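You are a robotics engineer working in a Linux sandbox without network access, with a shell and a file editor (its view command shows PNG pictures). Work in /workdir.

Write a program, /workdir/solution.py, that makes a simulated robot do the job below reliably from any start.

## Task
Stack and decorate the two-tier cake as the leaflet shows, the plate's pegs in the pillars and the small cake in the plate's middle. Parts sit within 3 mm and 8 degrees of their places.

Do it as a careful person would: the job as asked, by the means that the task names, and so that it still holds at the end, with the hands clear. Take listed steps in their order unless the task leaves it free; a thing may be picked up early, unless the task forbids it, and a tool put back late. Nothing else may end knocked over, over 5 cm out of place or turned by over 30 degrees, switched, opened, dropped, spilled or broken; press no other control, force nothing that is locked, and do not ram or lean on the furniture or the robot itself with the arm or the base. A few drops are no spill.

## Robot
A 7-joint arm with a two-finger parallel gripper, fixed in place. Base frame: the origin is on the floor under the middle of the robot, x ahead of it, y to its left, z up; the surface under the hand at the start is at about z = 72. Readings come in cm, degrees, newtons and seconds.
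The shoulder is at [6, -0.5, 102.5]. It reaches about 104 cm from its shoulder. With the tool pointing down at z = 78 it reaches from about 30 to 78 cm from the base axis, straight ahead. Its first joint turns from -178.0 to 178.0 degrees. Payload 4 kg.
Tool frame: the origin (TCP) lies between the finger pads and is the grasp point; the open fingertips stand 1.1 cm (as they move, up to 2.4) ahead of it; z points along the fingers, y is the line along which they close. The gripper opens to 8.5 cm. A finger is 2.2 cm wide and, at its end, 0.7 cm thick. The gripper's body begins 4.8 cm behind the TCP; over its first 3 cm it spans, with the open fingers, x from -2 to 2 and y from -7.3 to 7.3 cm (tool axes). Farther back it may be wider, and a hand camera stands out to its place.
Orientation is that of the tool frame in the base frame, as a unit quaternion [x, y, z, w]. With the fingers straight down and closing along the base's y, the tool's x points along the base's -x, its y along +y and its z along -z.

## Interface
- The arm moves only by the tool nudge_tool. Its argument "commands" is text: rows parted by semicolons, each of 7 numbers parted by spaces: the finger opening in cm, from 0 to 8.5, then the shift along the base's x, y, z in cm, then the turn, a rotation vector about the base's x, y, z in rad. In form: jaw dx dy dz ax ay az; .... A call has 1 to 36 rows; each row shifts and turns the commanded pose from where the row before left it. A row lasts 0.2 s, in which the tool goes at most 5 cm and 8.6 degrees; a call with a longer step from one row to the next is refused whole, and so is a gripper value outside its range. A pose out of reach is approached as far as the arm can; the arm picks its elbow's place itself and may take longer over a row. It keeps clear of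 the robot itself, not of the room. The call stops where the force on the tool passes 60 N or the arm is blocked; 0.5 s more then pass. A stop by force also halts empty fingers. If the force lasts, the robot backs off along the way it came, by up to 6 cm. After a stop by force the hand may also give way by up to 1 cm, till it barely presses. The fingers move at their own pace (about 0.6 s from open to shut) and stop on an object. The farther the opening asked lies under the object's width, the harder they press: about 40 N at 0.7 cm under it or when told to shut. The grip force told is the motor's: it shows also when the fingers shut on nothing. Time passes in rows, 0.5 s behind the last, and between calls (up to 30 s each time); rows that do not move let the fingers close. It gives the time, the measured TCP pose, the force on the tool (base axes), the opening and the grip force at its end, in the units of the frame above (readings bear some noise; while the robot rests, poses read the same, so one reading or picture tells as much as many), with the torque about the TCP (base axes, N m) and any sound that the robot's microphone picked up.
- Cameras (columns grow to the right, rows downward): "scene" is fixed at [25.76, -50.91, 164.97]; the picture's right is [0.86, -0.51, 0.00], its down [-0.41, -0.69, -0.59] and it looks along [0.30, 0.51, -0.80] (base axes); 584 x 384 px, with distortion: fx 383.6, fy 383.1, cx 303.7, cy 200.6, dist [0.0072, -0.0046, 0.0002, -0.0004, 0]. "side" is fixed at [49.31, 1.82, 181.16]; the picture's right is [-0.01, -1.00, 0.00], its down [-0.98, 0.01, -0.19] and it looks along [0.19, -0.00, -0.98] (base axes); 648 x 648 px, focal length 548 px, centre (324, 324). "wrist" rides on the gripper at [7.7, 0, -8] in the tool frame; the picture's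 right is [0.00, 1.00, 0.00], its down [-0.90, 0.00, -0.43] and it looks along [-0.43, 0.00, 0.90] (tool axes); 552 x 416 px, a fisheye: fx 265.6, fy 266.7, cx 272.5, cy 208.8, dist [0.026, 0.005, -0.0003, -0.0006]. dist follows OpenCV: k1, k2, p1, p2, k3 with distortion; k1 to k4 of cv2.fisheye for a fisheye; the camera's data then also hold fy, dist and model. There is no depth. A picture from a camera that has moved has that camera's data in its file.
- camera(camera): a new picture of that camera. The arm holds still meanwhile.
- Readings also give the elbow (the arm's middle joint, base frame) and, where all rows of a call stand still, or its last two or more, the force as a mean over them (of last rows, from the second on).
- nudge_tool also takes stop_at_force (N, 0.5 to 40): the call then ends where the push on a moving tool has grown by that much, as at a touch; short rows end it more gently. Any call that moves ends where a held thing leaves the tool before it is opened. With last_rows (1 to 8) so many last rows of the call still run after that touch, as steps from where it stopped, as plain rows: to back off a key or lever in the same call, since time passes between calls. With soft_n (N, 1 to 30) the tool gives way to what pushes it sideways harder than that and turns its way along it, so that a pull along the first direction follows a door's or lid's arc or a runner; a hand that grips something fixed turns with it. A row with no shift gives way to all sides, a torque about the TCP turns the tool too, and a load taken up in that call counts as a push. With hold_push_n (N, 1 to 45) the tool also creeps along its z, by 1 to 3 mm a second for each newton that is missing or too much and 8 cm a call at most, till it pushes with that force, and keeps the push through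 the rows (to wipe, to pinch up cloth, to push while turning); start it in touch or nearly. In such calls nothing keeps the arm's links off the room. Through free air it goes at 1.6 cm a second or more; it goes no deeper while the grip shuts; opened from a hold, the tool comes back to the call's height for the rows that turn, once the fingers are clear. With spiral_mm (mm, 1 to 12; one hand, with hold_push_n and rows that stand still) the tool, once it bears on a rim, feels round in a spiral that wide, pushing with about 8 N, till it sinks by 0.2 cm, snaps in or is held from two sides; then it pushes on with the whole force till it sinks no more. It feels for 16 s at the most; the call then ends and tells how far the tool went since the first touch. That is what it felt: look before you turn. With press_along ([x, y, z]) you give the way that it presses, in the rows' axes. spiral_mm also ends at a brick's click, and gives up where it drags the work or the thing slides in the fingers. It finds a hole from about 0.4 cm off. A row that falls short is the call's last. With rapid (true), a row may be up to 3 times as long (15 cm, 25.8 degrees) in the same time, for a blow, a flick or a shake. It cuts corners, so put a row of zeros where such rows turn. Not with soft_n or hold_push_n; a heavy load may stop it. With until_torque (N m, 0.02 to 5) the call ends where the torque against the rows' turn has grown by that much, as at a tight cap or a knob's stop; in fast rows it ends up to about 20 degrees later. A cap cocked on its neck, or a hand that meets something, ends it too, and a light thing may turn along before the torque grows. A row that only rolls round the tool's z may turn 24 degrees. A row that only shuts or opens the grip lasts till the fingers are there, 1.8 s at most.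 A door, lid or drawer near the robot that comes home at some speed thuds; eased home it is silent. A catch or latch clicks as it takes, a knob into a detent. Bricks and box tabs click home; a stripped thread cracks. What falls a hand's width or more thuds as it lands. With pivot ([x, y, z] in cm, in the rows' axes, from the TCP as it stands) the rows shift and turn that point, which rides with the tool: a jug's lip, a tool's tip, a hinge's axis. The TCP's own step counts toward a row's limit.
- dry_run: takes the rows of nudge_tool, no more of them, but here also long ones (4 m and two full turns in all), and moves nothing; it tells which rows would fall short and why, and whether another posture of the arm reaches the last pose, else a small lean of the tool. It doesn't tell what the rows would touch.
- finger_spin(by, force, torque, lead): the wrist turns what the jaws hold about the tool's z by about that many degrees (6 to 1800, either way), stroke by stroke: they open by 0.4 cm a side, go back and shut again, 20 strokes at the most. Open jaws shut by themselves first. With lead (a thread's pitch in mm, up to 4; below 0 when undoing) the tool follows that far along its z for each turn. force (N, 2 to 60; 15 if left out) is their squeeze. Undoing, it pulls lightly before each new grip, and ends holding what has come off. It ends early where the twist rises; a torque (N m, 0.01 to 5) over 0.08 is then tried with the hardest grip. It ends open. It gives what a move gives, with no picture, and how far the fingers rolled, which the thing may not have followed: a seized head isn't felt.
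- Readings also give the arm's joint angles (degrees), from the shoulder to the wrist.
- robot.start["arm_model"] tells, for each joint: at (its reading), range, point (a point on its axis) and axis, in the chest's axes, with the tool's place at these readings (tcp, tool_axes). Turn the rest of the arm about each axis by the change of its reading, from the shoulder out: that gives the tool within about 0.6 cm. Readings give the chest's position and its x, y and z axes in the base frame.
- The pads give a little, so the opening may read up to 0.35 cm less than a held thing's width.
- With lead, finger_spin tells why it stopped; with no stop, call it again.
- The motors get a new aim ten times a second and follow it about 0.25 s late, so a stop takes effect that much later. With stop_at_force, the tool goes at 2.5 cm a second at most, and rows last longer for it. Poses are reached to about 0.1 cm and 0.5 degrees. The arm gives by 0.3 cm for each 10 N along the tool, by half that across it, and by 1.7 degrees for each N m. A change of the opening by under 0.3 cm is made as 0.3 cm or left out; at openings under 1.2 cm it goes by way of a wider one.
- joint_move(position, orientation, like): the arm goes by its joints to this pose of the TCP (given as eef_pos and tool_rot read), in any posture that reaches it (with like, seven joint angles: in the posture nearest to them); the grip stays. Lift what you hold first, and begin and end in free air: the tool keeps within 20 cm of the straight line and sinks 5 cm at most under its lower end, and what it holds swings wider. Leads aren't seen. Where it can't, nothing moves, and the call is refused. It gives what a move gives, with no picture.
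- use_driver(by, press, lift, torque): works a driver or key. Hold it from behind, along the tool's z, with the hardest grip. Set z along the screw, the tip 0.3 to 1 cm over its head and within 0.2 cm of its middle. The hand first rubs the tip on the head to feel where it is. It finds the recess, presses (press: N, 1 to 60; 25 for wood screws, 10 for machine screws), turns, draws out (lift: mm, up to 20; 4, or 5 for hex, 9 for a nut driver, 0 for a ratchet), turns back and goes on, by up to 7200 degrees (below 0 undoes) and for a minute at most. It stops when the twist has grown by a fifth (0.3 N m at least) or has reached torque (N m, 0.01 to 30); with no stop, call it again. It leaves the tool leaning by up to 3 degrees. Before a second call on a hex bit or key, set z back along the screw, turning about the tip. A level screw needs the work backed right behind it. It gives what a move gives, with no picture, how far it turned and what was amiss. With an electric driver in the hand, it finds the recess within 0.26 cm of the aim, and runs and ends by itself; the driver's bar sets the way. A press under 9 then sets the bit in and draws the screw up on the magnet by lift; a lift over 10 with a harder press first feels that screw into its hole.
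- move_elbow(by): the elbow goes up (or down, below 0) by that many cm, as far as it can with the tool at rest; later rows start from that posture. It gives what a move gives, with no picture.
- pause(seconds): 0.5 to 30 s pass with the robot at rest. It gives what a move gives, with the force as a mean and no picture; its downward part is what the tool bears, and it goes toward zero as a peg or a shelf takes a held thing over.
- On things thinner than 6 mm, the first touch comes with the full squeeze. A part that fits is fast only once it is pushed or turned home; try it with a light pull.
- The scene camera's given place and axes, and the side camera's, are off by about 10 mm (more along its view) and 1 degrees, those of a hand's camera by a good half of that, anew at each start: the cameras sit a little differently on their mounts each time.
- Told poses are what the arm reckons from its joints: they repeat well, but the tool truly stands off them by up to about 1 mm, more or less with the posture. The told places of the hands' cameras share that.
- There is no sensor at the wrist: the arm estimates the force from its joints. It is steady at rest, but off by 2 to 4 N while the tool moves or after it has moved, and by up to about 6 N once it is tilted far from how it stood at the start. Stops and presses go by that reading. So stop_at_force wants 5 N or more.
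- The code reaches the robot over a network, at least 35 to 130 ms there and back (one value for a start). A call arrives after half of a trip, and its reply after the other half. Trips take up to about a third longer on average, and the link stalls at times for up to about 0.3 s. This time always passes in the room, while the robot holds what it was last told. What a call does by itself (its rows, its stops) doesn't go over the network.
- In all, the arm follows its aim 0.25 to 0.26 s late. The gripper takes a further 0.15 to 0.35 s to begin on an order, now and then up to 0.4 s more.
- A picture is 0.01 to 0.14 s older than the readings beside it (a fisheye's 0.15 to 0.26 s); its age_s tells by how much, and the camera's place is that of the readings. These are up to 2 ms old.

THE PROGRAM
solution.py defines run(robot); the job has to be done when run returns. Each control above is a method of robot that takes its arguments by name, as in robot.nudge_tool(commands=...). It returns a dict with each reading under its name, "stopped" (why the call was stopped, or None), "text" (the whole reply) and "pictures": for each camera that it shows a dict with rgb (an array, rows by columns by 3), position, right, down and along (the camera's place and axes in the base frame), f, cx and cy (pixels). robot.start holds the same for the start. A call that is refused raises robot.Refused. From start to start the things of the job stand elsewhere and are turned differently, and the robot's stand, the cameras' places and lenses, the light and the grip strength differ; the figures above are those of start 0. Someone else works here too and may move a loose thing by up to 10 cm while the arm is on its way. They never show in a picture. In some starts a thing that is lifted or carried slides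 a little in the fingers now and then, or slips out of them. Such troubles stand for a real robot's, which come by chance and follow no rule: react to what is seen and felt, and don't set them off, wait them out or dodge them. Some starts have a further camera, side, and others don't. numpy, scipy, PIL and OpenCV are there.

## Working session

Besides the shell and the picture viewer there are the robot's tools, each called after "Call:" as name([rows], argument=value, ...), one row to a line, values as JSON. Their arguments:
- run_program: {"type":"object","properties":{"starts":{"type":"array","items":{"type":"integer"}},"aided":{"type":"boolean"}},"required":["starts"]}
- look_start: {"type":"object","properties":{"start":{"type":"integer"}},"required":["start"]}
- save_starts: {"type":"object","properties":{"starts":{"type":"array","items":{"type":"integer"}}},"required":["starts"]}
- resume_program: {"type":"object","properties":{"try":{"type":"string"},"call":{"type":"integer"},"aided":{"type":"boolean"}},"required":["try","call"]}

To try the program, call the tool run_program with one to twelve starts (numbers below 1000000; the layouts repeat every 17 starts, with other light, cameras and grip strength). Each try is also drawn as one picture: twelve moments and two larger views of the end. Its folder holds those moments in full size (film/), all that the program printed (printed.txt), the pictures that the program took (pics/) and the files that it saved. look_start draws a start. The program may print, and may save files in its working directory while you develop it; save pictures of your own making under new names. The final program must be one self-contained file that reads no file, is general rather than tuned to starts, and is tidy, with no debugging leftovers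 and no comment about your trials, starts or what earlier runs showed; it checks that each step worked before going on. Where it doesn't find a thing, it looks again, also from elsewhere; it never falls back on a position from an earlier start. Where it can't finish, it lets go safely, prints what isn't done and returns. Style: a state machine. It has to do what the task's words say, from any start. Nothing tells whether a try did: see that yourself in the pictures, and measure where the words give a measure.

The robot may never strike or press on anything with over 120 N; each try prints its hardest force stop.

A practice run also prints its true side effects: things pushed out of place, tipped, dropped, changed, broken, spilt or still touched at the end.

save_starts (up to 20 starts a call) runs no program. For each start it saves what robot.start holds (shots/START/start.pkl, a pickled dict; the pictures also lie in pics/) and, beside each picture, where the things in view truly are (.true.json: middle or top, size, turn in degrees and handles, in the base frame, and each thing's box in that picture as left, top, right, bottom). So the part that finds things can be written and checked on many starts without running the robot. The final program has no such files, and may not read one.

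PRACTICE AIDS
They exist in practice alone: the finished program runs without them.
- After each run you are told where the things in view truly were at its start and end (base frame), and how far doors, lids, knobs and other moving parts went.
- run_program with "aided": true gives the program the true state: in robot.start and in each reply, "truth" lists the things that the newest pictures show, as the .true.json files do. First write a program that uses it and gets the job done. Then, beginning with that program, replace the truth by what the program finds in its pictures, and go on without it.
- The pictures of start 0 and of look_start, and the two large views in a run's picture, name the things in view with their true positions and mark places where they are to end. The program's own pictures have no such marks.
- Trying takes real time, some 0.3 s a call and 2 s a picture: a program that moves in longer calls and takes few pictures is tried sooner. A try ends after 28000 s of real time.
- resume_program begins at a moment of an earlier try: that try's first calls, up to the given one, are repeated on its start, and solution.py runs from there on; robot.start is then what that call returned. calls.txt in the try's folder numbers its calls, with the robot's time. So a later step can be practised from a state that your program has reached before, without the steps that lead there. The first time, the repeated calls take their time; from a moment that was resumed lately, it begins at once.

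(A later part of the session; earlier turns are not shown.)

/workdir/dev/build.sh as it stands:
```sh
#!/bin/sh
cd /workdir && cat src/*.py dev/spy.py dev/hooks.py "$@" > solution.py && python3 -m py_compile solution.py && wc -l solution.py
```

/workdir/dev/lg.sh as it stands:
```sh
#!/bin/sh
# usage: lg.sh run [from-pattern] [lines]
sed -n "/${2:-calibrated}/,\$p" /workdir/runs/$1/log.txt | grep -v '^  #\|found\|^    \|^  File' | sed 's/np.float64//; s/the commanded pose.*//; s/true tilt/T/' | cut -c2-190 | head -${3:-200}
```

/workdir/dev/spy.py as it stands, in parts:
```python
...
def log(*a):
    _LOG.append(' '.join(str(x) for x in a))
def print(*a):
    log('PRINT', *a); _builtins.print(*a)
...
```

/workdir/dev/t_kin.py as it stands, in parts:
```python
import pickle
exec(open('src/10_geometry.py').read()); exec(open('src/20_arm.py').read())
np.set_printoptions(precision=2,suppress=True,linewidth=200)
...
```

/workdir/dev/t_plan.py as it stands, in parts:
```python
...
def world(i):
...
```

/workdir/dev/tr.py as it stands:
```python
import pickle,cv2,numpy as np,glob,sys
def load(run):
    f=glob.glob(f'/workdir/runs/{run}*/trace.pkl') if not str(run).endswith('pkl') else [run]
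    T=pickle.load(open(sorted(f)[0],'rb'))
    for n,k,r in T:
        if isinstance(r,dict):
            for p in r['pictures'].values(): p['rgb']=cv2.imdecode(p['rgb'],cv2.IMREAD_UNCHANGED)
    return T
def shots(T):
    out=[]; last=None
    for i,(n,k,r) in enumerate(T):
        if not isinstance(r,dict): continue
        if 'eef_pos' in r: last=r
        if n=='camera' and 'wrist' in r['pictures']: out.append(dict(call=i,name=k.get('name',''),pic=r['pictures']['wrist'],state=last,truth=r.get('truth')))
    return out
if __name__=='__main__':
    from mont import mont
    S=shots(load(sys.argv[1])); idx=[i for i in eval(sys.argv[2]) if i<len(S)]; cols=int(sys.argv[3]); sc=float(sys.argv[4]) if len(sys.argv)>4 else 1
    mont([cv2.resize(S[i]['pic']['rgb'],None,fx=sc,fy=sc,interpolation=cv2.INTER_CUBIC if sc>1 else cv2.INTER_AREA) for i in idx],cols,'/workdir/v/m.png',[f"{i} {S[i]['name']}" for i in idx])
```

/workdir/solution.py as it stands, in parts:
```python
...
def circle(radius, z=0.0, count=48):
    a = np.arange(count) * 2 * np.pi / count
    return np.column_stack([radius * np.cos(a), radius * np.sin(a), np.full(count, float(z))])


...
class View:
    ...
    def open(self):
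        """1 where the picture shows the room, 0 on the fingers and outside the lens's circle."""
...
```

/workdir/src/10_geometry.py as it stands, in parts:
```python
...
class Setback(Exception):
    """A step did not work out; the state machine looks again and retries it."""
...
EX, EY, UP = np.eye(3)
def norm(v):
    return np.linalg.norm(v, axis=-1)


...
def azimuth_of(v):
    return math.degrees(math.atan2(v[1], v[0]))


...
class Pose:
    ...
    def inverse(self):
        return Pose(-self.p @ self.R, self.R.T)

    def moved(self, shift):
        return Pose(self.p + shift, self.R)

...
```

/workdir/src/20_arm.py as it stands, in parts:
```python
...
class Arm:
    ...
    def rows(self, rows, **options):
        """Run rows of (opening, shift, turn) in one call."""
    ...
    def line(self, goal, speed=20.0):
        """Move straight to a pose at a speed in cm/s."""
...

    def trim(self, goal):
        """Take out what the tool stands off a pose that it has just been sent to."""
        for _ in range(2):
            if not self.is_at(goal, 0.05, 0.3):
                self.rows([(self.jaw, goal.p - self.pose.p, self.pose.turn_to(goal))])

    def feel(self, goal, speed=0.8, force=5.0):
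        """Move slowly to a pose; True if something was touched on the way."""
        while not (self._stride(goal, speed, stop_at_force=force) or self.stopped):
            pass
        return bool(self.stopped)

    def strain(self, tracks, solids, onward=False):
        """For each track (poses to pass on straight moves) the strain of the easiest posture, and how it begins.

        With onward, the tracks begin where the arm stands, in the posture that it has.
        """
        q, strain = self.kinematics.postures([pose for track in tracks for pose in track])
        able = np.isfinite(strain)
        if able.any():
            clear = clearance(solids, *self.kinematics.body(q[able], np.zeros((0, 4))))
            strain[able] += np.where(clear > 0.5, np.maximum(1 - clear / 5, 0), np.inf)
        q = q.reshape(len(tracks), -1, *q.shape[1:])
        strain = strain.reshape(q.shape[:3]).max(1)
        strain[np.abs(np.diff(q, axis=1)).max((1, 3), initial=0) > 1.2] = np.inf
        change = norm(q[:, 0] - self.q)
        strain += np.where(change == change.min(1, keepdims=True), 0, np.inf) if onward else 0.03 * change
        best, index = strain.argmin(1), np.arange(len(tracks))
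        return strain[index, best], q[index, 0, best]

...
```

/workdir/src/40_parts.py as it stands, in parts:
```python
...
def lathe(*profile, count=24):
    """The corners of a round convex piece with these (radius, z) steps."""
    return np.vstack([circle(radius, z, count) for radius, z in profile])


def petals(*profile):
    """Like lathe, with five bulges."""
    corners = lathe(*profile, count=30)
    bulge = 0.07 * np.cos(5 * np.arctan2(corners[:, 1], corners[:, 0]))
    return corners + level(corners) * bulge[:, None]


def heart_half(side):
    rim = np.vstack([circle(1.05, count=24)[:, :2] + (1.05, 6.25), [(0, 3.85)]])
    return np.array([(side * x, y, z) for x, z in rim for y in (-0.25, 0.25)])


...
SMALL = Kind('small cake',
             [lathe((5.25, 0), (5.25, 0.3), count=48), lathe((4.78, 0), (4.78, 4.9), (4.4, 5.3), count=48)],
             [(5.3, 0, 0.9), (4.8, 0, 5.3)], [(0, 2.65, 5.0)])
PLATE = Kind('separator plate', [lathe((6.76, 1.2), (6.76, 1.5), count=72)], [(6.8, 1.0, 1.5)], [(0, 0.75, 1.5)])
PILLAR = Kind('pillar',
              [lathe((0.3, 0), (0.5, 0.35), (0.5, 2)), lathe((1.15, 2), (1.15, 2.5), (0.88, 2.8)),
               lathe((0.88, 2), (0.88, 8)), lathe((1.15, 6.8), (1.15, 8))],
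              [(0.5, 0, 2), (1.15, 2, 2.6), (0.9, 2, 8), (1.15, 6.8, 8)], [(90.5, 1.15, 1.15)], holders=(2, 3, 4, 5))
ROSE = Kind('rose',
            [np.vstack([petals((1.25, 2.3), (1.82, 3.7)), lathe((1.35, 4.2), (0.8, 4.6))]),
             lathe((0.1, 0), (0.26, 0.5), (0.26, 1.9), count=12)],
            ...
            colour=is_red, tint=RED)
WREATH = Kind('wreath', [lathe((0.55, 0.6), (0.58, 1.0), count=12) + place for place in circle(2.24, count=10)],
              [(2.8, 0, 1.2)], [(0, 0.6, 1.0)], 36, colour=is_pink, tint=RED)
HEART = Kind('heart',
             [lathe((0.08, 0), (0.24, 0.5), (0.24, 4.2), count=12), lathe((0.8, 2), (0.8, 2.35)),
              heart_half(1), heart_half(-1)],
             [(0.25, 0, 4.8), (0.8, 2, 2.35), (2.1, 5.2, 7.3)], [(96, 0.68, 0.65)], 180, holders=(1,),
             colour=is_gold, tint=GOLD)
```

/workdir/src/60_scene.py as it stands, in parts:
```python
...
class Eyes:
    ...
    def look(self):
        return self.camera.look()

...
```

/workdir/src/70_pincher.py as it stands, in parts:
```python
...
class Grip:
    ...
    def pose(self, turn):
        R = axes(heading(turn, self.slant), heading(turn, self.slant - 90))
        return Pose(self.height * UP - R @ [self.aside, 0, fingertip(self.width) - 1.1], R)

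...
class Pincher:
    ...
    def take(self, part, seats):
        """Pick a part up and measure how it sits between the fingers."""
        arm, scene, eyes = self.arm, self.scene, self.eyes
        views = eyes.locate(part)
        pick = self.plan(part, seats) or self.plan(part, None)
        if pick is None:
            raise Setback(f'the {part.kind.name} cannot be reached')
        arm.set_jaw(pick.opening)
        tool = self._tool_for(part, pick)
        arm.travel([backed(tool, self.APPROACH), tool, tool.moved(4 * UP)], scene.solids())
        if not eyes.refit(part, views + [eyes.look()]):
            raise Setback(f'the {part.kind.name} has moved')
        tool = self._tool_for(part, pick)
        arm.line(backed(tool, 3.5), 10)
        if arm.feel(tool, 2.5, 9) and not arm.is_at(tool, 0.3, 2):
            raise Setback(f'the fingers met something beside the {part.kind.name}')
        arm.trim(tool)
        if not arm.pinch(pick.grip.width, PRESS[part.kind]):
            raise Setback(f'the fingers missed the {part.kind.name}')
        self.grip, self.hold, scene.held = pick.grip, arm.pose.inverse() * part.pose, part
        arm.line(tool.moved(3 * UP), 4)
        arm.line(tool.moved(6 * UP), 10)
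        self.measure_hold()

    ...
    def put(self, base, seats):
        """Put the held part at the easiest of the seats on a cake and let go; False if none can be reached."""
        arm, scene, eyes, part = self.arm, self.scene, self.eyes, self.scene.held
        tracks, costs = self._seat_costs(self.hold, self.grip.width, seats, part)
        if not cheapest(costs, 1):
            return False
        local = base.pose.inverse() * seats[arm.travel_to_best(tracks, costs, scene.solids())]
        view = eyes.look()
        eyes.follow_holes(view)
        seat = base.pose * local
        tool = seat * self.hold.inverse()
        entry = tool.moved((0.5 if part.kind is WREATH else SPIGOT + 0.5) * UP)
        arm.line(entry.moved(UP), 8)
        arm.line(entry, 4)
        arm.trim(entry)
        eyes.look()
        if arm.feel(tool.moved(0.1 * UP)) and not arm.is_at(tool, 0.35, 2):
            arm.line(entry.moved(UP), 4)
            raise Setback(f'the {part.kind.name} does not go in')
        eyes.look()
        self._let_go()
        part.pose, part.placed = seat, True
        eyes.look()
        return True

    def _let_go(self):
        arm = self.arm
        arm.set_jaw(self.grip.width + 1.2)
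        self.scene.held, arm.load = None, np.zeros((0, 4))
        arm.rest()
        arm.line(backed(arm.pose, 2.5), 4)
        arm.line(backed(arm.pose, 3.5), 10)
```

View /workdir/start0/pics/000_scene.png

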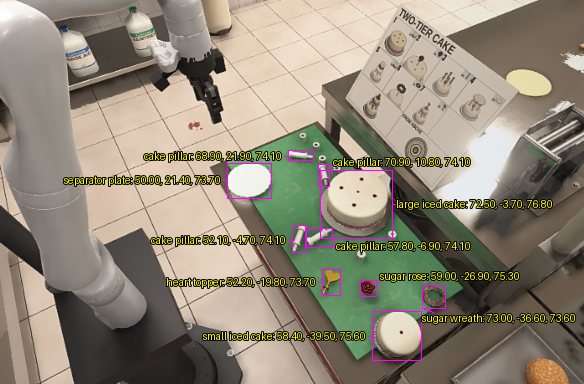

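View /workdir/start0/pics/000_side.png

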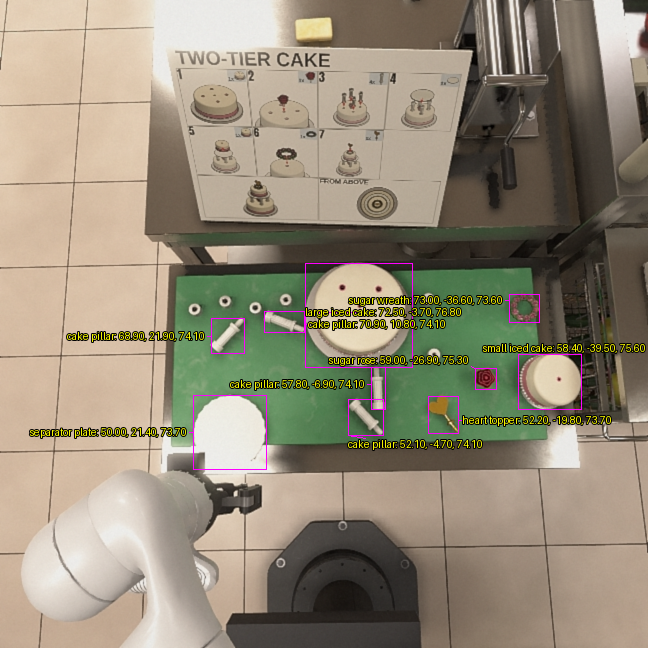

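```bash
cd /workdir && cat > dev/lay2.py <<'EOF'
import sys; sys.path.insert(0,'/workdir/dev')
from t_plan import *
for i in range(17):
    job=world(i); s=job.scene; inv=s.board.inverse()
    out=f'{i:2d} B{s.board.p[:2].round(1)} y{azimuth_of(s.board.x):.0f} L{inv(s.large.pose.p)[:2].round(1)} y{azimuth_of(s.large.pose.x):.0f}|'
    for p in s.parts[1:]:
        m=inv(p.middle); out+=f' {p.kind.name[:3]}({m[0]:.0f},{m[1]:.0f}{",up" if p.kind in (PILLAR,HEART) and p.pose.z[2]>0.8 else ""})'
    print(out)
EOF
python3 dev/lay2.py; sh dev/lg.sh 027_start4 calibrated 70
```

```text
 0 B[64.4 -2.9] y-0 L[ 8.1 -0.8] y-4| sma(-6,-37) wre(9,-34) ros(-5,-24) hea(-12,-17) pil(-7,-4) pil(-12,-2) pil(6,14) sep(-14,24) pil(4,25)
 1 B[53.1 -5.2] y-2 L[-1.6 -0.1] y-92| sma(-12,-33) wre(6,-30) hea(7,-18) ros(-7,-16) pil(2,-16) pil(6,16) sep(-10,20) pil(7,25) pil(3,32)
 2 B[47.   1.3] y1 L[-1.7 -0. ] y-89| sma(-2,-28) wre(10,-28) hea(4,-14) ros(-15,8) pil(2,13) pil(8,13) pil(4,17) sep(-11,26) pil(6,28)
 3 B[54.3 -7.6] y0 L[-1.8  0.1] y-90| ros(5,-35) sma(-10,-23) wre(9,-23) hea(1,-17) pil(-0,16) sep(-13,22) pil(5,25) pil(1,32) pil(-6,34)
 4 B[62.6  1.8] y1 L[2.3 0.3] y95| wre(8,-34) sma(-10,-26) hea(6,-15) ros(-11,-14) pil(-15,-1) pil(2,14) pil(9,19,up) pil(6,20) sep(-7,29)
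 5 B[67.7 -6.6] y-3 L[-8.5  0.2] y175| ros(2,-31) wre(10,-29) sma(-11,-27) hea(8,-16) pil(-4,-11) pil(9,-2) pil(10,5) sep(-11,22) pil(5,32)
 6 B[ 48.1 -14.3] y0 L[-1.5  0. ] y-90| sma(-7,-29) hea(-7,-18) wre(7,-18) ros(-0,-15) pil(7,13) pil(6,18) sep(-9,27) pil(11,28) pil(7,32)
 7 B[61.5  1.4] y-1 L[-1.7 -0. ] y-91| ros(-5,-36) wre(9,-31) sma(-8,-18) hea(5,-16) pil(6,21) pil(2,25) sep(-12,25) pil(7,30) pil(1,32)
 8 B[49.3 -3.5] y-2 L[ 2.5 -0.2] y87| hea(-6,-36) wre(10,-33) ros(3,-32) sma(5,-21) pil(7,13) pil(1,19) sep(-8,25) pil(8,26) pil(6,33)
 9 B[59.2 -2.5] y0 L[-1.7  0. ] y-90| wre(9,-33) sma(-16,-27) ros(10,-25) hea(5,-20) pil(10,18) pil(5,21) sep(-6,26) pil(9,32,up) pil(4,34)
10 B[53.4 -0.3] y1 L[ 8.1 -0. ] y172| sma(-8,-30) hea(8,-25) wre(-14,-18) ros(-6,-16) pil(2,19) pil(13,19) sep(-10,25) pil(6,26) pil(9,32,up)
11 B[67.7 -8.2] y2 L[-9.2  0.1] y87| wre(4,-35) sma(-15,-21) hea(6,-14) pil(4,-1) ros(8,7) pil(7,16) pil(5,21) sep(-13,25) pil(8,26)
12 B[63.1 -6.4] y-3 L[-1.6 -0.1] y-93| sma(-1,-32) wre(9,-25) ros(-13,-23) hea(3,-17) pil(7,14) pil(3,16) pil(9,19,up) sep(-11,21) pil(7,24)
13 B[ 48.9 -10.3] y1 L[5.3 0.5] y150| sma(-14,-32) hea(4,-29) wre(11,-24) ros(-6,-19) pil(-12,13) pil(-12,17) pil(11,26,up) pil(6,26) sep(-10,30)
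14 B[53.4 -7.7] y0 L[-1.5  0. ] y-90| sma(-13,-29) ros(-2,-26) wre(6,-24) hea(10,-14,up) pil(9,15) pil(11,25,up) sep(-10,26) pil(6,27) pil(6,34)
15 B[59.2  2.5] y-0 L[-1.7 -0. ] y-90| ros(-3,-37) hea(10,-33) sma(-11,-27) wre(5,-25) pil(3,20) pil(9,26) sep(-15,27) pil(3,29) pil(9,34)
16 B[ 52.5 -10.5] y-1 L[-1.7 -0.1] y-91| wre(11,-33) sma(-6,-29) hea(-2,-19) ros(6,-15) sep(-13,20) pil(6,22) pil(-1,25) pil(5,33) pil(1,33)
 calibrated [-0.25 -0.12  0.8 ] [-0.37 -0.1  -0.51] at [64.9   2.19 76.92] tilt 0 err [-0.   -0.01  0.12] T 0 yaw 95.0 yaw 4.6 z 80.78
   fit large cake pics [4, 3, 1, 2] shares [0.98 0.99 0.66 0.4 ] moved [ 0.04 -0.02  0.07] turn 0.0 at [64.94  2.17 76.99] tilt 0 err [ 0.04 -0.03  0.19] T 0 yaw 95.0
 take rose [ 52.05 -12.4   75.55]
   fit rose pics [13, 14] shares [0.85 0.79] moved [-0.05 -0.01 -0.03] turn 3.3 at [ 52.   -12.41  75.52] tilt 3 err [ 0.   -0.01  0.22] T 0 yaw -89.0
     NOT flat at [ 52.   -12.41  75.52] tilt 3 err [ 0.   -0.01  0.22] T 0 yaw -89.0
   plan rose [ 52.   -12.41  75.52] True (3.4, 100, 5.07, (0.05))
   fit rose pics [13, 14, 15] shares [0.85 0.82 0.81] moved [ 0.   -0.01  0.01] turn 0.6 at [ 52.01 -12.42  75.53] tilt 3 err [ 0.01 -0.02  0.23] T 0 yaw -89.0
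     NOT flat at [ 52.01 -12.42  75.53] tilt 3 err [ 0.01 -0.02  0.23] T 0 yaw -89.0
   feel False off [-0.05  0.1  -0.  ] [-0.1 -0.2  2.4] None
   pinch True 3.46 18.9
   fit rose pics [16] shares [0.89] moved [ 0.26 -0.01  0.15] turn 3.0 at [ 62.92 -16.48  79.76] tilt 1 err [ 0.22 -0.08  0.36] T 1 yaw -89.0
 put
   dots pic 17 z 80.8 [[-0.01, -0.04], [-0.04, -0.04], -, -, [-0.03, -0.03]]
   feel True off [0.12 0.06 1.06] [0.2 1.6 0.4] stopped in row 10: the force on the tool changed by as much as was asked; 
 SETBACK the rose does not go in
raceback (most recent call last):
run_path>.Setback: the rose does not go in

pu 11.336989854 calls 99 pics 19
```

```bash
cd /workdir && python3 - <<'EOF'
import re
def sub(f,a,b,n=1):
    s=open(f).read(); assert s.count(a)>=1,(f,a); open(f,'w').write(s.replace(a,b) if n==0 else s.replace(a,b,n))
f='src/40_parts.py'
s=open(f).read()
i=s.index('def petals'); j=s.index('def heart_half')
s=s[:i]+s[j:]
s=s.replace("circle(1.05, count=24)[:, :2] + (1.05, 6.25)","circle(1.03, count=24)[:, :2] + (1.05, 6.29)").replace("for y in (-0.25, 0.25)","for y in (-0.32, 0.32)")
s=s.replace("[lathe((5.25, 0), (5.25, 0.3), count=48), lathe((4.78, 0), (4.78, 4.9), (4.4, 5.3), count=48)]","[lathe((5.26, 0), (5.26, 0.42), count=48), lathe((4.77, 0), (4.77, 4.89), (4.44, 5.31), count=48)]")
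s=s.replace("lathe((6.76, 1.2), (6.76, 1.5), count=72)","lathe((6.79, 1.25), (6.79, 1.51), count=72)")
s=s.replace("[np.vstack([petals((1.25, 2.3), (1.82, 3.7)), lathe((1.35, 4.2), (0.8, 4.6))]),","[np.vstack([circle(2.09, 3.83, 5), lathe((1.27, 2.3), (1.6, 3.0), (1.43, 4.23), (0.97, 4.71))]),")
s=s.replace("lathe((0.55, 0.6), (0.58, 1.0), count=12) + place for place in circle(2.24, count=10)","lathe((0.54, 0.8), (0.59, 1.03), count=12) + place for place in circle(2.21, count=10)")
s=s.replace("[lathe((0.08, 0), (0.24, 0.5), (0.24, 4.2), count=12), lathe((0.8, 2), (0.8, 2.35)),","[lathe((0.1, 0), (0.22, 0.5), (0.22, 4.2), count=12), lathe((0.74, 1.98), (0.74, 2.32)),")
s=s.replace("[(96, 0.68, 0.65)]","[(96, 0.75, 0.7)]")
s=s.replace("lathe((0.88, 2), (0.88, 8)), lathe((1.15, 6.8), (1.15, 8))]","lathe((0.86, 2), (0.86, 8)), lathe((1.15, 6.86), (1.15, 8))]")
open(f,'w').write(s)
EOF
grep -n "def \|^class" runs/021_start14/solution.py | sed -n 1,60p; grep -l "plate" runs/0[01]*/solution.py runs/02[0-3]*/solution.py
```

```text
4:def log(*a): print(*a,file=_log,flush=True)
6:def unit(v):
8:def frame(z,x):
11:class Arm:
12:    def __init__(s,robot):
14:    def take(s,rep):
17:    def rows(s,p0,R0,p1,R1,jaw,step=4.5,turn=8):
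21:    def send(s,rows,**kw):
26:    def go(s,p=None,R=None,jaw=None,step=4.5,turn=8,**kw):
32:    def shot(s,name,cam='wrist'):
37:def truth(rep,name):
42:def rodrigues(axis,ang):
45:class Kin:
46:    def __init__(s,start):
50:    def fk(s,q):
56:    def ik(s,p,R,q):
66:    def best(s,p,R):
75:def jmove(a,k,p,R):
83:def dirv(az,el):
85:def tr(a,name,cam='scene'):
88:def grip(a,jaw,n=3):
91:class Cam:
92:    def __init__(s,pic):
95:    def proj(s,P):
102:    def ray(s,uv):
107:    def plane(s,o,u,v,half,res):
112:def tipz(g): return 1.1+np.sqrt(5.75**2-(3.7-(8.54-g)/2)**2)-4.4
113:def roundness(a,c,h):
121:def run(robot):
130:    def E():
runs/003_start14/solution.py
runs/004_start14/solution.py
runs/005_start14/solution.py
runs/016_start14/solution.py
runs/022_start0/solution.py
runs/023_start0/solution.py
```

```bash
cd /workdir && sed -n '/^def run/,$p' runs/021_start14/solution.py | head -120
```

```text
def run(robot):
    a=Arm(robot); k=Kin(robot.start); N='small iced cake'
    rep=robot.camera(camera='side'); c=np.array(truth(rep,N)[0]['centre'])
    gs=[]
    for n in range(5):
        a.send([[0.0,0,0,0.03,0,0,0]]); g1=a.rep['finger_gap']; grip(a,0,1); a.send([[8.5,0,0,-0.03,0,0,0]]); gs.append((g1,a.rep['finger_gap'])); grip(a,8.5,1)
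    log('@ delay',gs)
    az=70 if c[0]<42 else 10 if c[0]<50 else 200
    h=dirv(az,0); Z=78.6
    def E():
        t=tr(a,N,'wrist'); return round((np.array(t[0][0])-a.p)@h-1.1,2),t[0],a.rep['finger_gap'],a.rep['gripper_force'],a.rep['contact_force']
    D=frame([0,0,-1],h)
    jmove(a,k,[*c[:2],100],D)
    p0=np.array([c[0],c[1],Z])-3.1*h
    a.go(p0-2*h+[0,0,6],D); a.go(p0-2*h,D); a.go(p0,D,step=0.3); log('@',E())
    a.go(p0+1*h,D,step=0.25); log('@ push',E())
    for n in range(1,4):
        a.go(p0+(1+n*0.8)*h-[0,0,n*1.1],D,step=0.25); log('@ diag',E())
    a.shot('in')
    p=a.p.copy()
    a.go(p+1.5*h,D,step=1.5); log('@ jab',E())
    a.go(p-3*h,D,step=0.5); log('@ out',E())
    a.go(a.p+[0,0,8]); a.shot('end')
```

```bash
cd /workdir && cat > dev/ed.py <<'EOF'
def sub(f,a,b):
    f='/workdir/'+f; s=open(f).read(); assert s.count(a)==1,(f,a,s.count(a)); open(f,'w').write(s.replace(a,b))
def between(f,a,b,new):
    """replace from the start of a up to (not including) b; b=None: to the end"""
    f='/workdir/'+f; s=open(f).read(); assert s.count(a)==1,(f,a,s.count(a)); i=s.index(a); j=len(s) if b is None else s.index(b,i+1); open(f,'w').write(s[:i]+new+s[j:])
EOF
python3 - <<'EOF'
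import sys; sys.path.insert(0,'/workdir/dev')
from ed import *
between('src/20_arm.py','    def trim(self','    def feel(','''    def trim(self, goal, point=(0, 0, 0)):
        """Take out what a point of the tool's frame stands off the place that it has at a pose."""
        for _ in range(2):
            miss = goal(point) - self.pose(point)
            if norm(miss) > 0.035:
                self.rows([(self.jaw, miss, np.zeros(3))])

''')
sub('src/20_arm.py','''    def strain(self''','''    def lower(self, goal, point, heights, speed=0.3):
        """Feel down over a pose through some heights, keeping a point on its plumb line; gives the height left."""
        for high, low in zip(heights, heights[1:]):
            self.trim(goal.moved(high * UP), point)
            if self.feel(self.aim.moved((low - high) * UP), speed):
                break
        return (self.pose(point) - goal(point))[2]

    def strain(self''')
between('src/70_pincher.py','        entry = tool.moved((0.5','        self._let_go()','''        arm.line(tool.moved(3.2 * UP), 8)
        arm.line(tool.moved(2.6 * UP), 3)
        eyes.look()
        left = arm.lower(tool, self.hold.p, (2.6, 2.2, 1.5, 0.7, 0.12))
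        log('@   left', left, arm.force)
        if left > 0.35:
            arm.line(tool.moved(3.2 * UP), 4)
            raise Setback(f'the {part.kind.name} does not go in')
        eyes.look()
''')
sub('src/70_pincher.py','''        arm.line(tool.moved(3 * UP), 4)
        arm.line(tool.moved(6 * UP), 10)
''','''        arm.line(tool.moved(3 * UP), 4)
        arm.line(tool.moved(6 * UP), 10)
''')
EOF
sh dev/build.sh
```

```text
1522 solution.py
```

Call:
run_program(starts=[4,3], aided=true)

```text
start 4: the program ran to its end; ended at 476 s after 346 calls; force stops 0; side effects: none; picture: runs/028_start4/film.png
truly, at the start (base frame, cm): large iced cake middle [64.9, 2.2, 76.8], turned 95.0 degrees; cake pillar middle [64.6, 15.9, 74.1], turned 74.0 degrees; cake pillar middle [67.9, 21.6, 74.1], turned -25.0 degrees; cake pillar middle [71.6, 21.5, 77.2], turned -89.0 degrees; cake pillar middle [47.2, 0.9, 74.1], turned 178.0 degrees; sugar rose middle [52.0, -12.4, 75.3], turned -89.0 degrees; separator plate middle [54.7, 31.0, 73.7], turned 114.0 degrees; small iced cake middle [52.6, -24.1, 75.6], turned 60.0 degrees; sugar wreath middle [70.8, -32.1, 73.6], turned 119.0 degrees; heart topper middle [68.9, -13.0, 73.7], turned 39.0 degrees; green prep board middle [62.4, 1.8, 73.6], turned -89.0 degrees
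truly, at the end (base frame, cm): large iced cake middle [64.9, 2.2, 76.8], turned 95.0 degrees; cake pillar middle [61.3, 5.3, 82.7], turned 96.0 degrees; cake pillar middle [61.8, -1.5, 82.7], turned 108.0 degrees; cake pillar middle [68.0, 5.8, 82.7], turned -141.0 degrees; cake pillar middle [68.6, -0.9, 82.7], turned 156.0 degrees; sugar rose middle [64.9, 2.2, 81.0], turned -82.0 degrees; separator plate middle [54.7, 31.0, 73.7], turned 114.0 degrees; small iced cake middle [52.6, -24.1, 75.6], turned 60.0 degrees; sugar wreath middle [70.8, -32.1, 73.6], turned 119.0 degrees; heart topper middle [68.9, -13.0, 73.7], turned 39.0 degrees; green prep board middle [62.4, 1.8, 73.6], turned -89.0 degrees; two-tier cake leaflet middle [98.0, 13.4, 100.6], turned -88.0 degrees
truly, parts that move: pasta roller crank turns from 0 (shut) to 360 (open) degrees: -0 at the start, -0 to -0 on the way, -0 at the end; pasta roller front roll turns from 0 (shut) to 360 (open) degrees: 0 at the start, 0 to 0 on the way, 0 at the end; pasta roller back roll turns from 0 (shut) to 360 (open) degrees: -0 at the start, -0 to -0 on the way, -0 at the end

start 3: the program ran to its end; ended at 195 s after 133 calls; force stops 0; side effects: cake pillar1 is still touched; picture: runs/028_start3/film.png
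truly, at the start (base frame, cm): large iced cake middle [52.5, -7.5, 76.8], turned -90.0 degrees; cake pillar middle [54.0, 8.6, 74.1], turned 124.0 degrees; cake pillar middle [48.1, 26.2, 74.1], turned -73.0 degrees; cake pillar middle [59.2, 17.6, 74.1], turned 61.0 degrees; cake pillar middle [54.7, 24.0, 74.1], turned -147.0 degrees; sugar rose middle [59.6, -42.9, 75.3], turned -32.0 degrees; separator plate middle [41.3, 14.0, 73.7], turned -81.0 degrees; small iced cake middle [43.9, -30.3, 75.6], turned -41.0 degrees; sugar wreath middle [63.6, -30.2, 73.6], turned -69.0 degrees; heart topper middle [55.4, -24.4, 73.7], turned -14.0 degrees; green prep board middle [54.0, -7.5, 73.6], turned -90.0 degrees
truly, at the end (base frame, cm): large iced cake middle [52.5, -7.5, 76.8], turned -90.0 degrees; cake pillar middle [54.0, 8.6, 80.2], turned 125.0 degrees; cake pillar middle [48.1, 26.2, 74.1], turned -73.0 degrees; cake pillar middle [59.2, 17.6, 74.1], turned 61.0 degrees; cake pillar middle [54.7, 24.0, 74.1], turned -147.0 degrees; sugar rose middle [52.5, -7.5, 81.0], turned -57.0 degrees; separator plate middle [41.3, 14.0, 73.7], turned -81.0 degrees; small iced cake middle [43.9, -30.3, 75.6], turned -41.0 degrees; sugar wreath middle [63.6, -30.2, 73.6], turned -69.0 degrees; heart topper middle [55.4, -24.4, 73.7], turned -14.0 degrees; green prep board middle [54.0, -7.5, 73.6], turned -90.0 degrees; two-tier cake leaflet middle [89.3, 2.0, 100.6], turned -91.0 degrees; white prep board middle [56.0, -10.0, 43.7], turned -90.0 degrees
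truly, parts that move: pasta roller crank turns from 0 (shut) to 360 (open) degrees: -0 at the start, -0 to -0 on the way, -0 at the end
a, **k)
  File "solution.py", line 1343, in take
    self.measure_hold()
    ~~~~~~~~~~~~~~~~~^^
  File "solution.py", line 1353, in measure_hold
    poses, costs = self.eyes.show_over_board(level_with, points)
                   ~~~~~~~~~~~~~~~~~~~~~~~~~^^^^^^^^^^^^^^^^^^^^
  File "solution.py", line 1212, in show_over_board
    lines = ground[:, :, None] + np.linspace(0, 0.45, 6)[:, None] * (eyes - ground)[:, :, None]
                                 ~~~~~~~~~~~~~~~~~~~~~~~~~~~~~~~~~^~~~~~~~~~~~~~~~~~~~~~~~~~~~~
ValueError: operands could not be broadcast together with shapes (6,1) (0,0,1)
```

```bash
cd /workdir; sh dev/lg.sh 028_start4 calibrated 90 | grep -v "flat" | cut -c1-150; echo; sh dev/lg.sh 028_start3 "take pillar" 30 | cut -c1-150
```

```text
 calibrated [-0.25 -0.13  0.81] [-0.38 -0.11 -0.5 ] at [64.9   2.18 76.92] tilt 0 err [ 0.   -0.02  0.12] T 0 yaw 95.0 yaw 4.5 z 80.78
   fit large cake pics [4, 3, 1, 2] shares [0.98 0.99 0.64 0.4 ] moved [ 0.06 -0.02  0.08] turn 0.0 at [64.96  2.17 77.  ] tilt 0 err [ 0.06 -0.03  0.
 take rose [ 52.07 -12.43  75.47]
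   fit rose pics [13, 14] shares [0.92 0.99] moved [-0.03  0.01 -0.04] turn 1.7 at [ 52.05 -12.42  75.44] tilt 2 err [ 0.05 -0.02  0.14] T 0 yaw -89.0
   plan rose [ 52.02 -12.46  75.35] True (3.4, 100, 5.07, (0.05))
   fit rose pics [13, 14, 15] shares [0.91 0.99 0.98] moved [0.04 0.02 0.08] turn 0.6 at [ 52.06 -12.44  75.43] tilt 1 err [ 0.06 -0.04  0.13] T 0 yaw
   feel False off [-0.11  0.05 -0.04] [0.6 0.7 0.3] None
   pinch True 3.53 18.9
   fit rose pics [16] shares [0.86] moved [-0.03  0.01 -0.07] turn 0.4 at [ 57.97 -12.81  79.45] tilt 0 err [-0.03 -0.01 -0.05] T 0 yaw -89.0
 put
   dots pic 17 z 80.8 [[0.0, -0.02], [-0.03, -0.04], -, -, [-0.04, -0.01]]
   feel False off [-0.06  0.02 -0.05] [-0.2 -0.4  2.1] None
   feel False off [-0.05 -0.04 -0.04] [-0.8  1.2  1.4] None
   feel False off [-0.06 -0.03 -0.08] [-0.4  0.7  2.9] None
   feel False off [-0.05 -0.   -0.06] [ 0.1 -0.3  1.9] None
   left 0.1886427805559947 [ 0.1 -0.3  1.9]
   plan pillar [47.2   0.92 74.29] True (4.6, 30, 3.26, (0.37))
   plan pillar [67.88 21.61 74.27] True (4.8, 15, 3.26, (1.71))
   plan pillar [64.66 15.96 74.31] True (5.5, 0, 2.56, (2.88))
   plan pillar [71.58 21.51 77.29] True (4.6, 30, 3.26, (0.39))
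 take pillar [47.2   0.92 74.29]
   fit pillar pics [21, 22] shares [1.   0.95] moved [-0.01 -0.05 -0.07] turn 17.3 at [47.19  0.86 74.22] tilt 91 err [-0.01 -0.04  0.12] T 91 yaw 178
   plan pillar [47.18  0.85 74.15] True (4.8, 15, 3.26, (0.4))
   fit pillar pics [21, 22, 23] shares [1.   0.95 0.86] moved [0.   0.01 0.07] turn 3.4 at [47.18  0.86 74.22] tilt 91 err [-0.02 -0.04  0.12] T 91 ya
   feel False off [-0.05 -0.01 -0.02] [0.3 0.5 2.7] None
   pinch True 1.68 19.8
   fit pillar pics [24] shares [0.98] moved [0.11 0.06 0.09] turn 0.6 at [51.34  3.9  80.1 ] tilt 90 err [ 0.04 -0.    0.1 ] T 91 yaw 179.0
 put
   dots pic 25 z 80.8 [[0.01, 0.01], [0.04, 0.0], -, -]
   feel False off [ 0.    0.03 -0.01] [-0.5 -3.7  0.3] None
   feel False off [-0.01 -0.02 -0.1 ] [-1.  -3.4  1.2] None
   feel False off [-0.02 -0.01 -0.06] [-0.7 -4.1  1.2] None
   feel False off [-0.01 -0.02 -0.07] [-1.  -1.7  1.3] None
   left 0.16814817517121128 [-1.  -1.7  1.3]
   plan pillar [67.88 21.61 74.27] True (5.5, 0, 3.26, (0.96))
   plan pillar [64.66 15.96 74.31] True (5.5, 0, 2.56, (2.03))
   plan pillar [71.58 21.51 77.29] True (4.6, 30, 3.26, (0.4))
 take pillar [71.58 21.51 77.29]
   fit pillar pics [29, 30] shares [0.8  0.82] moved [-0.01 -0.03 -0.03] turn 1.4 at [71.57 21.48 77.26] tilt 0 err [-0.03 -0.02  0.06] T 0 yaw -89.0
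   fit pillar pics [29, 30] shares [0.82 0.89] moved [-0.02  0.   -0.  ] turn 5.0 at [67.87 21.61 74.27] tilt 91 err [-0.03  0.01  0.17] T 91 yaw -25.
   fit pillar pics [29, 30] shares [0.86 0.97] moved [-0.01 -0.02 -0.06] turn 4.1 at [64.65 15.93 74.26] tilt 90 err [0.05 0.03 0.16] T 91 yaw 74.0
   plan pillar [71.57 21.48 77.26] True (4.6, 30, 3.26, (0.41))
   fit pillar pics [29, 30, 31] shares [0.81 0.83 0.92] moved [-0.    0.01  0.02] turn 2.1 at [71.57 21.5  77.28] tilt 0 err [-0.03 -0.    0.08] T 0 y
   feel False off [-0.1  -0.02 -0.  ] [-3.  -2.1 -0.5] None
   pinch True 1.68 20.8
   fit pillar pics [32] shares [1.] moved [-0.   -0.06  0.06] turn 0.7 at [63.55 29.22 80.15] tilt 1 err [-0.05  0.02  0.15] T 0 yaw -89.0
 put
   dots pic 33 z 80.8 [-, -, [0.01, 0.04]]
   feel False off [0.03 0.05 0.02] [-2.1 -1.6  2.1] None
   feel False off [0.01 0.08 0.05] [-1.6 -1.   1.4] None
   feel False off [-0.03  0.06  0.06] [-2.7 -3.1  1.5] None
   feel False off [0.01 0.06 0.03] [-2.2 -1.   0.9] None
   left 0.17483778968231434 [-2.2 -1.   0.9]
   plan pillar [67.86 21.59 74.15] True (5.5, 0, 3.26, (0.6))
   plan pillar [64.63 15.88 74.15] True (5.5, 0, 2.56, (1.97))
 take pillar [67.86 21.59 74.15]
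   fit pillar pics [37, 38] shares [0.96 0.98] moved [-0.    0.04  0.11] turn 13.1 at [67.86 21.64 74.26] tilt 91 err [-0.04  0.04  0.16] T 91 yaw -25
   fit pillar pics [37, 38] shares [1.   0.97] moved [-0.01  0.08  0.12] turn 3.1 at [64.62 15.96 74.27] tilt 91 err [0.02 0.06 0.17] T 91 yaw 74.0
   plan pillar [67.86 21.66 74.15] True (5.5, 0, 3.26, (0.57))
   fit pillar pics [37, 38, 39] shares [0.97 0.97 1.  ] moved [ 0.01 -0.04  0.11] turn 1.0 at [67.87 21.63 74.26] tilt 91 err [-0.03  0.03  0.16] T 91
   feel False off [-0.01 -0.04  0.05] [-1.1  0.   1.5] None
   pinch True 1.65 18.0
   fit pillar pics [40] shares [1.] moved [-0.02 -0.05  0.15] turn 0.1 at [62.82 23.6  80.16] tilt 91 err [ 0.02 -0.    0.16] T 91 yaw -25.0
 put
   dots pic 41 z 80.8 [-, -]
   feel False off [ 0.   -0.07  0.01] [-1.1 -4.   2.8] None
   feel False off [-0.02 -0.13 -0.02] [-0.9 -5.4  3.3] None
   feel False off [-0.03 -0.13  0.03] [-2.8 -5.8  2.8] None
   feel False off [ 0.   -0.06 -0.09] [-0.4 -4.6  1.6] None
   left 0.11364275742501206 [-0.4 -4.6  1.6]
   plan pillar [64.62 15.98 74.15] True (4.8, 0, 3.26, (1.17))
 take pillar [64.62 15.98 74.15]
   fit pillar pics [45, 46] shares [1.   0.97] moved [ 0.05 -0.05  0.12] turn 7.5 at [64.66 15.93 74.27] tilt 91 err [-0.04  0.03  0.17] T 91 yaw 74.0
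   plan pillar [64.66 15.9  74.15] True (4.8, 0, 3.26, (1.13))
   fit pillar pics [45, 46, 47] shares [0.99 0.98 0.96] moved [0.01 0.05 0.12] turn 13.0 at [64.66 15.95 74.27] tilt 91 err [-0.04  0.05  0.17] T 91 y
   feel False off [ 0.06 -0.01 -0.03] [-0.4  0.6  2.6] None
   pinch True 1.65 21.1

 take pillar [54.01  8.6  74.26]
   fit pillar pics [21, 22] shares [1.   0.96] moved [-0.03 -0.04  0.01] turn 0.9 at [53.97  8.56 74.26] tilt 92 err [-0.03 -0.04  0.16] T 91 yaw 124.
     flat at [53.96  8.59 74.15] tilt 91 err [-0.04 -0.01  0.05] T 91 yaw 124.0
   fit pillar pics [21, 22] shares [0.99 0.6 ] moved [-0.05 -0.04 -0.04] turn 15.7 at [59.16 17.44 74.23] tilt 92 err [-0.04 -0.16  0.13] T 91 yaw 61.
     flat at [59.18 17.49 74.15] tilt 91 err [-0.02 -0.11  0.05] T 91 yaw 61.0
   plan pillar [53.96  8.59 74.15] True (4.6, 30, 3.26, (0.47))
   fit pillar pics [21, 22, 23] shares [1.   0.94 0.76] moved [ 0.03 -0.04  0.09] turn 1.3 at [53.99  8.55 74.24] tilt 91 err [-0.01 -0.05  0.14] T 91
     flat at [53.97  8.57 74.15] tilt 91 err [-0.03 -0.03  0.05] T 91 yaw 124.0
   feel False off [-0.03 -0.07  0.05] [0.5 1.4 2.6] None
   pinch True 1.67 16.9
raceback (most recent call last):
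alueError: operands could not be broadcast together with shapes (6,1) (0,0,1) 

pu 13.416539563 calls 134 pics 24
```

```bash
cd /workdir && python3 dev/tr.py 028_start4 "[17,18,19,25,26,27,41,42,43,49,50,52]" 3 0.72
```

```text
(no output)
```

View /workdir/v/m.png

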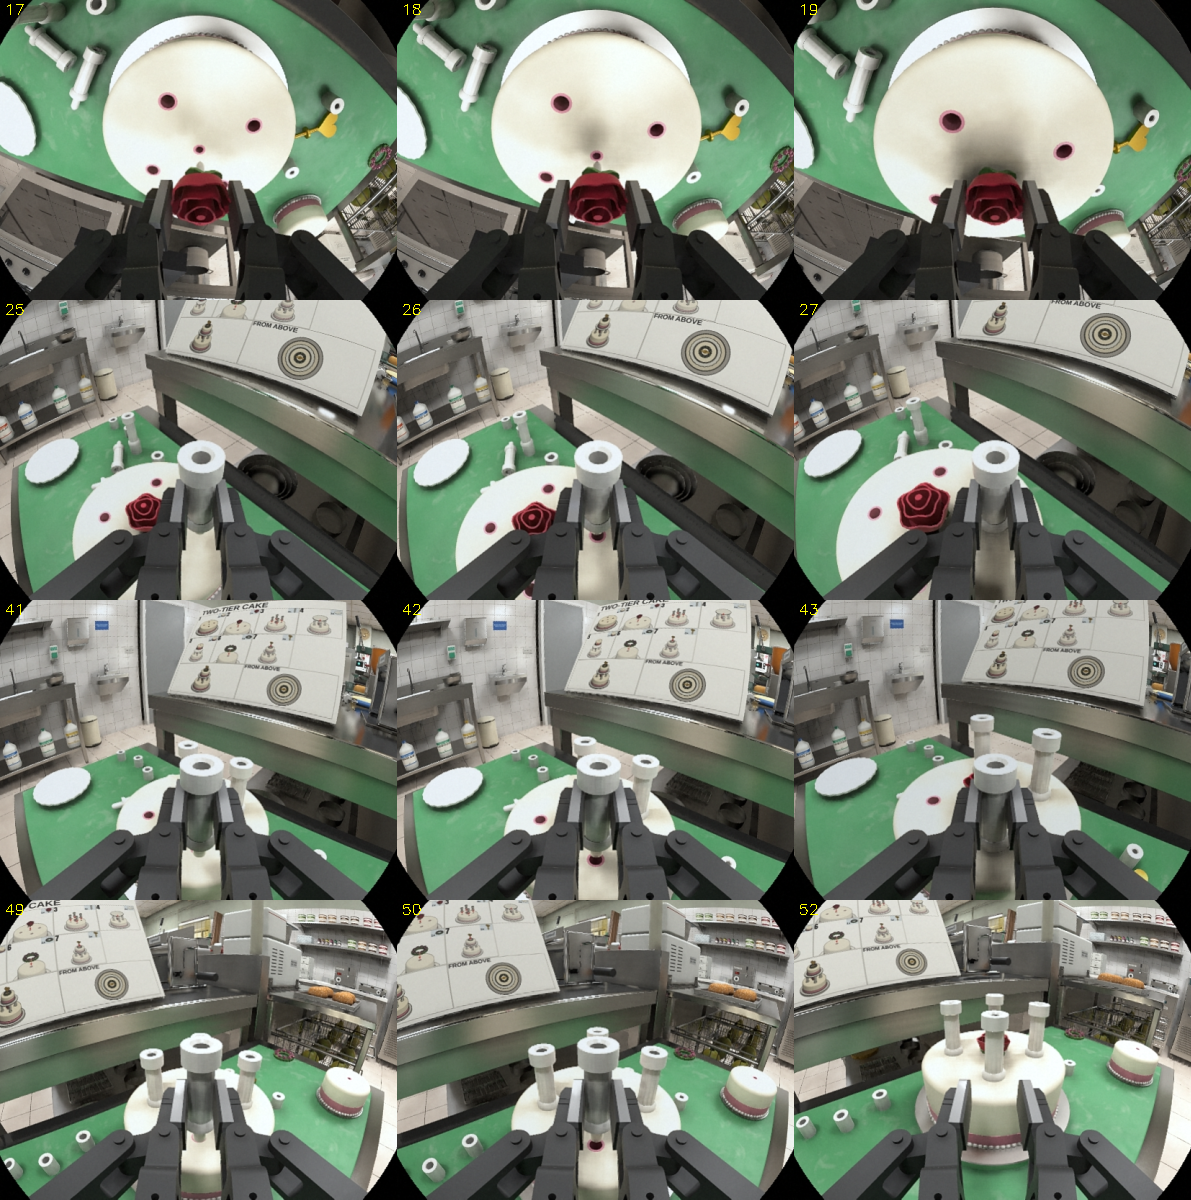

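```bash
cd /workdir && sed -n '/^def run/,$p' runs/023_start0/solution.py | head -50; ls runs/023_start0 runs/023_start0/pics | head -40; grep '@' runs/023_start0/log.txt | cut -c1-220 | head -20
```

```text
def run(robot):
    arm = Arm(robot); cam = Camera(arm)
    NAMES = ('large iced cake','small iced cake','cake pillar','separator plate','sugar rose','sugar wreath','heart topper')
    arm.travel(Pose([45, 0, 108], axes(heading(0, 80), EX)), [box(Pose(), (-100, -100, 0), (100, 100, 88))])
    view = cam.look(); robot.trace[-1][1]['name'] = 'over'
    P = grid(Pose([57, -5, 73]), 35, 55, 0.25); im = view.sample(view.rgb, P)
    m = ((im[..., 1] > 1.15 * im[..., 0]) & (im[..., 1] > 1.05 * im[..., 2]) & (im[..., 1] > 50) & view.shows(P)).astype(np.uint8)
    m = cv2.morphologyEx(m, cv2.MORPH_OPEN, np.ones((7, 7), np.uint8))
    n, lab, st, _ = cv2.connectedComponentsWithStats(m); pts = P[lab == 1 + st[1:, 4].argmax()][:, :2].astype(np.float32)
    (cx, cy), size, ang = cv2.minAreaRect(pts); log('board', cx, cy, size, ang)
    board = upright([cx, cy, 73], wrap(ang, 90))
    things = {(x['name'], tuple(x['centre'])): x for x in robot.truth + robot.start['truth'] if 'size' in x and x['name'] in NAMES}
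    solids = [box(board, (-23, -42, -30), (23, 42, 0)), box(board, (21.5, -60, -30), (80, 60, 16)), box(board, (25, -60, -30), (80, 60, 33)),
              box(board, (30, -60, -30), (80, 60, 44)), box(board, (-40, -90, -30), (40, -44, 19)), box(Pose(), (-20, -17, 0), (20, 17, 87))]
    for x in things.values():
        solids.append(cylinder(upright([*x['centre'][:2], 0]), max(x['size'][:2]) / 2 if x['tilt'] < 45 else 4, 72, x['foot_top_z'][1]))
    def go(poses, name, costs=0):
        strain = arm.strain(poses, solids)[0] + costs
        strain[hand_clearance(solids, poses, arm.balls()) < 1.5] = np.inf
        for i in np.argsort(strain)[:3]:
            if np.isfinite(strain[i]):
                try:
                    arm.travel(poses[i], solids)
                except Setback as e:
                    log('setback', e); continue
                log('view', name, i, strain[i], np.degrees(arm.q)); cam.look(); robot.trace[-1][1]['name'] = name
                return poses[i]
        log('no view', name)
    for v in (24, 0, -24):
        go([viewpoint(board((0, v, 0)), 32, az, lean, 12) for az in (0, 15, -15) for lean in (10, 20, 30)], 'survey', np.tile([0, .2, .5], 3) + np.repeat([0, .3, .3], 3))
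    big = truth(robot, 'large iced cake') or [x for x in things.values() if x['name'] == 'large iced cake']
    c = np.array([*big[0]['centre'][:2], 80.7])
    a0 = azimuth_of(c)
    for az, lean, d, sight in ((0, 10, 20, 12), (75, 0, 15, 5), (75, 40, 17, 10), (-75, 40, 17, 10), (-75, 0, 15, 5), (0, 45, 14, 5)):
        opts = [(da, dl) for da in (0, 15, -15, 30, -30) for dl in (0, 10, -10)]
        go([viewpoint(c, d, a0 + az + da, lean + dl, sight) for da, dl in opts], 'calib', np.array([abs(a) / 30 + abs(b) / 20 for a, b in opts]))
    for x in sorted(things.values(), key=lambda x: x['centre'][1]):
        if x['name'] == 'large iced cake': continue
        t = np.array(x['centre'], float); d = 22 if x['size'][0] > 8 else 17
        opts = [(az, lean, dd) for az in range(-150, 181, 30) for lean in (0, 15, 30) for dd in (0, 4, 8)]
        poses = [viewpoint(t, d + dd, az, lean, 14) for az, lean, dd in opts]
        first = go(poses, x['name'], np.array([abs(l - 15) / 40 + dd / 8 for az, l, dd in opts]))
        if first is None: continue
        eye = first(CAMERA_SEAT) - t
        opts = [(az, lean, dd) for az in range(-150, 181, 30) for lean in (-20, 0, 20, 40) for dd in (0, 4, 8)]
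        poses = [viewpoint(t, d + dd, az, lean, 14) for az, lean, dd in opts]
        go(poses, x['name'], np.array([abs(angle_between(p(CAMERA_SEAT) - t, eye) - 35) / 15 + o[2] / 8 + norm(first.turn_to(p)) / 4 for p, o in zip(poses, opts)]))


# ---- development recorder
runs/023_start0:
calls.txt
film
film.png
log.txt
pics
printed.txt
solution.py
trace.pkl

runs/023_start0/pics:
000_scene.json
000_scene.png
000_side.json
000_side.png
000_wrist.json
000_wrist.png
005_wrist.json
005_wrist.png
010_wrist.json
010_wrist.png
015_wrist.json
015_wrist.png
019_wrist.json
019_wrist.png
024_wrist.json
024_wrist.png
029_wrist.json
029_wrist.png
036_wrist.json
036_wrist.png
045_wrist.json
045_wrist.png
052_wrist.json
052_wrist.png
059_wrist.json
059_wrist.png
066_wrist.json
066_wrist.png
073_wrist.json
```

```bash
cd /workdir && sed -n '/^def run/,$p' runs/016_start14/solution.py | head -50;  cat runs/016_start14/log.txt runs/016_start14/printed.txt 2>/dev/null | grep '@' | cut -c1-200 | head -20; ls runs/016_start14 runs/016_start14/pics | grep -v json | tr '\n' ' '
```

```text
def run(robot):
    a=Arm(robot); k=Kin(robot.start); N='separator plate'
    def T(cam='wrist'): return tr(a,N,cam)
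    t=T('scene')[0]; c=np.array(t[0]); az=(t[1]+90)%90-90
    h=dirv(az,0); side=np.cross([0,0,1],h)
    def RR(el): return frame(dirv(az,el),side)
    def tcp(tip,el,g):
        z=dirv(az,el); n=dirv(az,el+90)
        return np.array(tip)-tipz(g)*z-g/2*n
    el=32; g=1.4
    tip=np.array([c[0],c[1],73.12+0.75*np.cos(np.radians(el))])-6.8*h
    grip(a,g,1)
    jmove(a,k,tcp(tip-6*h+[0,0,16],el,g),RR(el))
    a.go(tcp(tip-6*h+[0,0,3],el,g),RR(el)); a.shot('look')
    a.go(tcp(tip-1*h+[0,0,2],el,g),RR(el)); a.shot('look')
    a.go(tcp(tip-1*h-[0,0,0.6],el,g),RR(el),step=0.1,stop_at_force=5); log('@ touch',a.p-tcp(tip-h,el,g),a.rep['contact_force'],a.rep['torque'])
    a.go(tcp(tip-1*h,el,g),RR(el),step=0.5); a.shot('low')
    for d in (0.4,0.8,1.2,1.6):
        a.go(tcp(tip+d*h,el,g),RR(el),step=0.3); log('@',d,T(),a.rep['contact_force'])
    a.shot('in')
    log('@ grip',grip(a,0.0,1),T()); a.shot('grip')
    tip=tip+1.6*h
    a.go(tcp(tip+[0,0,2],24,g),RR(24),step=0.4,turn=2); log('@',T(),a.rep['finger_gap'],a.rep['gripper_force']); a.shot('lift')
    a.go(tcp(tip+[0,0,5],15,g),RR(15),step=0.4,turn=2); log('@',T(),a.rep['finger_gap'],a.rep['gripper_force']); a.shot('lift')
    a.go(tcp(tip+[0,0,10],0,g),RR(0),step=1,turn=3); log('@',T(),a.p,a.rep['finger_gap'],a.rep['gripper_force']); a.shot('level')
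    robot.pause(seconds=10); a.go(a.p+[0,0,10]); a.go(a.p+[0,0,-10]); log('@',T(),a.p,a.rep['finger_gap'],a.rep['gripper_force']); a.shot('level')
@ touch [-0.03 -0.01 -0.12] [-3.0, -1.2, 1.0] [0.24, -0.19, 0.24]
@ 0.4 [([42.9, 18.3, 73.7], 124.0, 0)] [-2.9, -1.2, 0.9]
@ 0.8 [([43.0, 18.1, 73.8], 124.0, 0)] [-4.4, 0.6, -1.2]
@ 1.2 [([43.2, 17.8, 73.8], 124.0, 0)] [-3.8, 0.9, 0.0]
@ 1.6 [([43.4, 17.5, 73.8], 124.0, 0)] [-4.8, 1.7, -0.3]
@ grip (0.75, 41.8, [-4.7, -0.7, 0.8]) [([43.5, 17.4, 73.9], 124.0, 2)]
@ [([43.3, 17.5, 74.6], 124.0, 13)] 0.51 40.0
@ [([43.3, 17.5, 77.9], 124.0, 9)] 0.51 38.5
@ [([43.3, 17.6, 84.4], 124.0, 4)] [38.68 24.71 84.43] 0.51 39.7
@ [([43.3, 17.6, 84.2], 124.0, 2)] [38.72 24.71 84.46] 0.51 39.6
runs/016_start14: calls.txt film film.png log.txt pics printed.txt shots.pkl solution.py  runs/016_start14/pics: 000_scene.png 000_side.png 000_wrist.png 001_scene.png 006_wrist.png 008_wrist.png 012_wrist.png 014_wrist.png 016_wrist.png 018_wrist.png 021_wrist.png 022_wrist.png 024_wrist.png 025_wrist.png 027_wrist.png 028_wrist.png 031_wrist.png 032_wrist.png 034_wrist.png 035_wrist.png 040_wrist.png 041_wrist.png 
```

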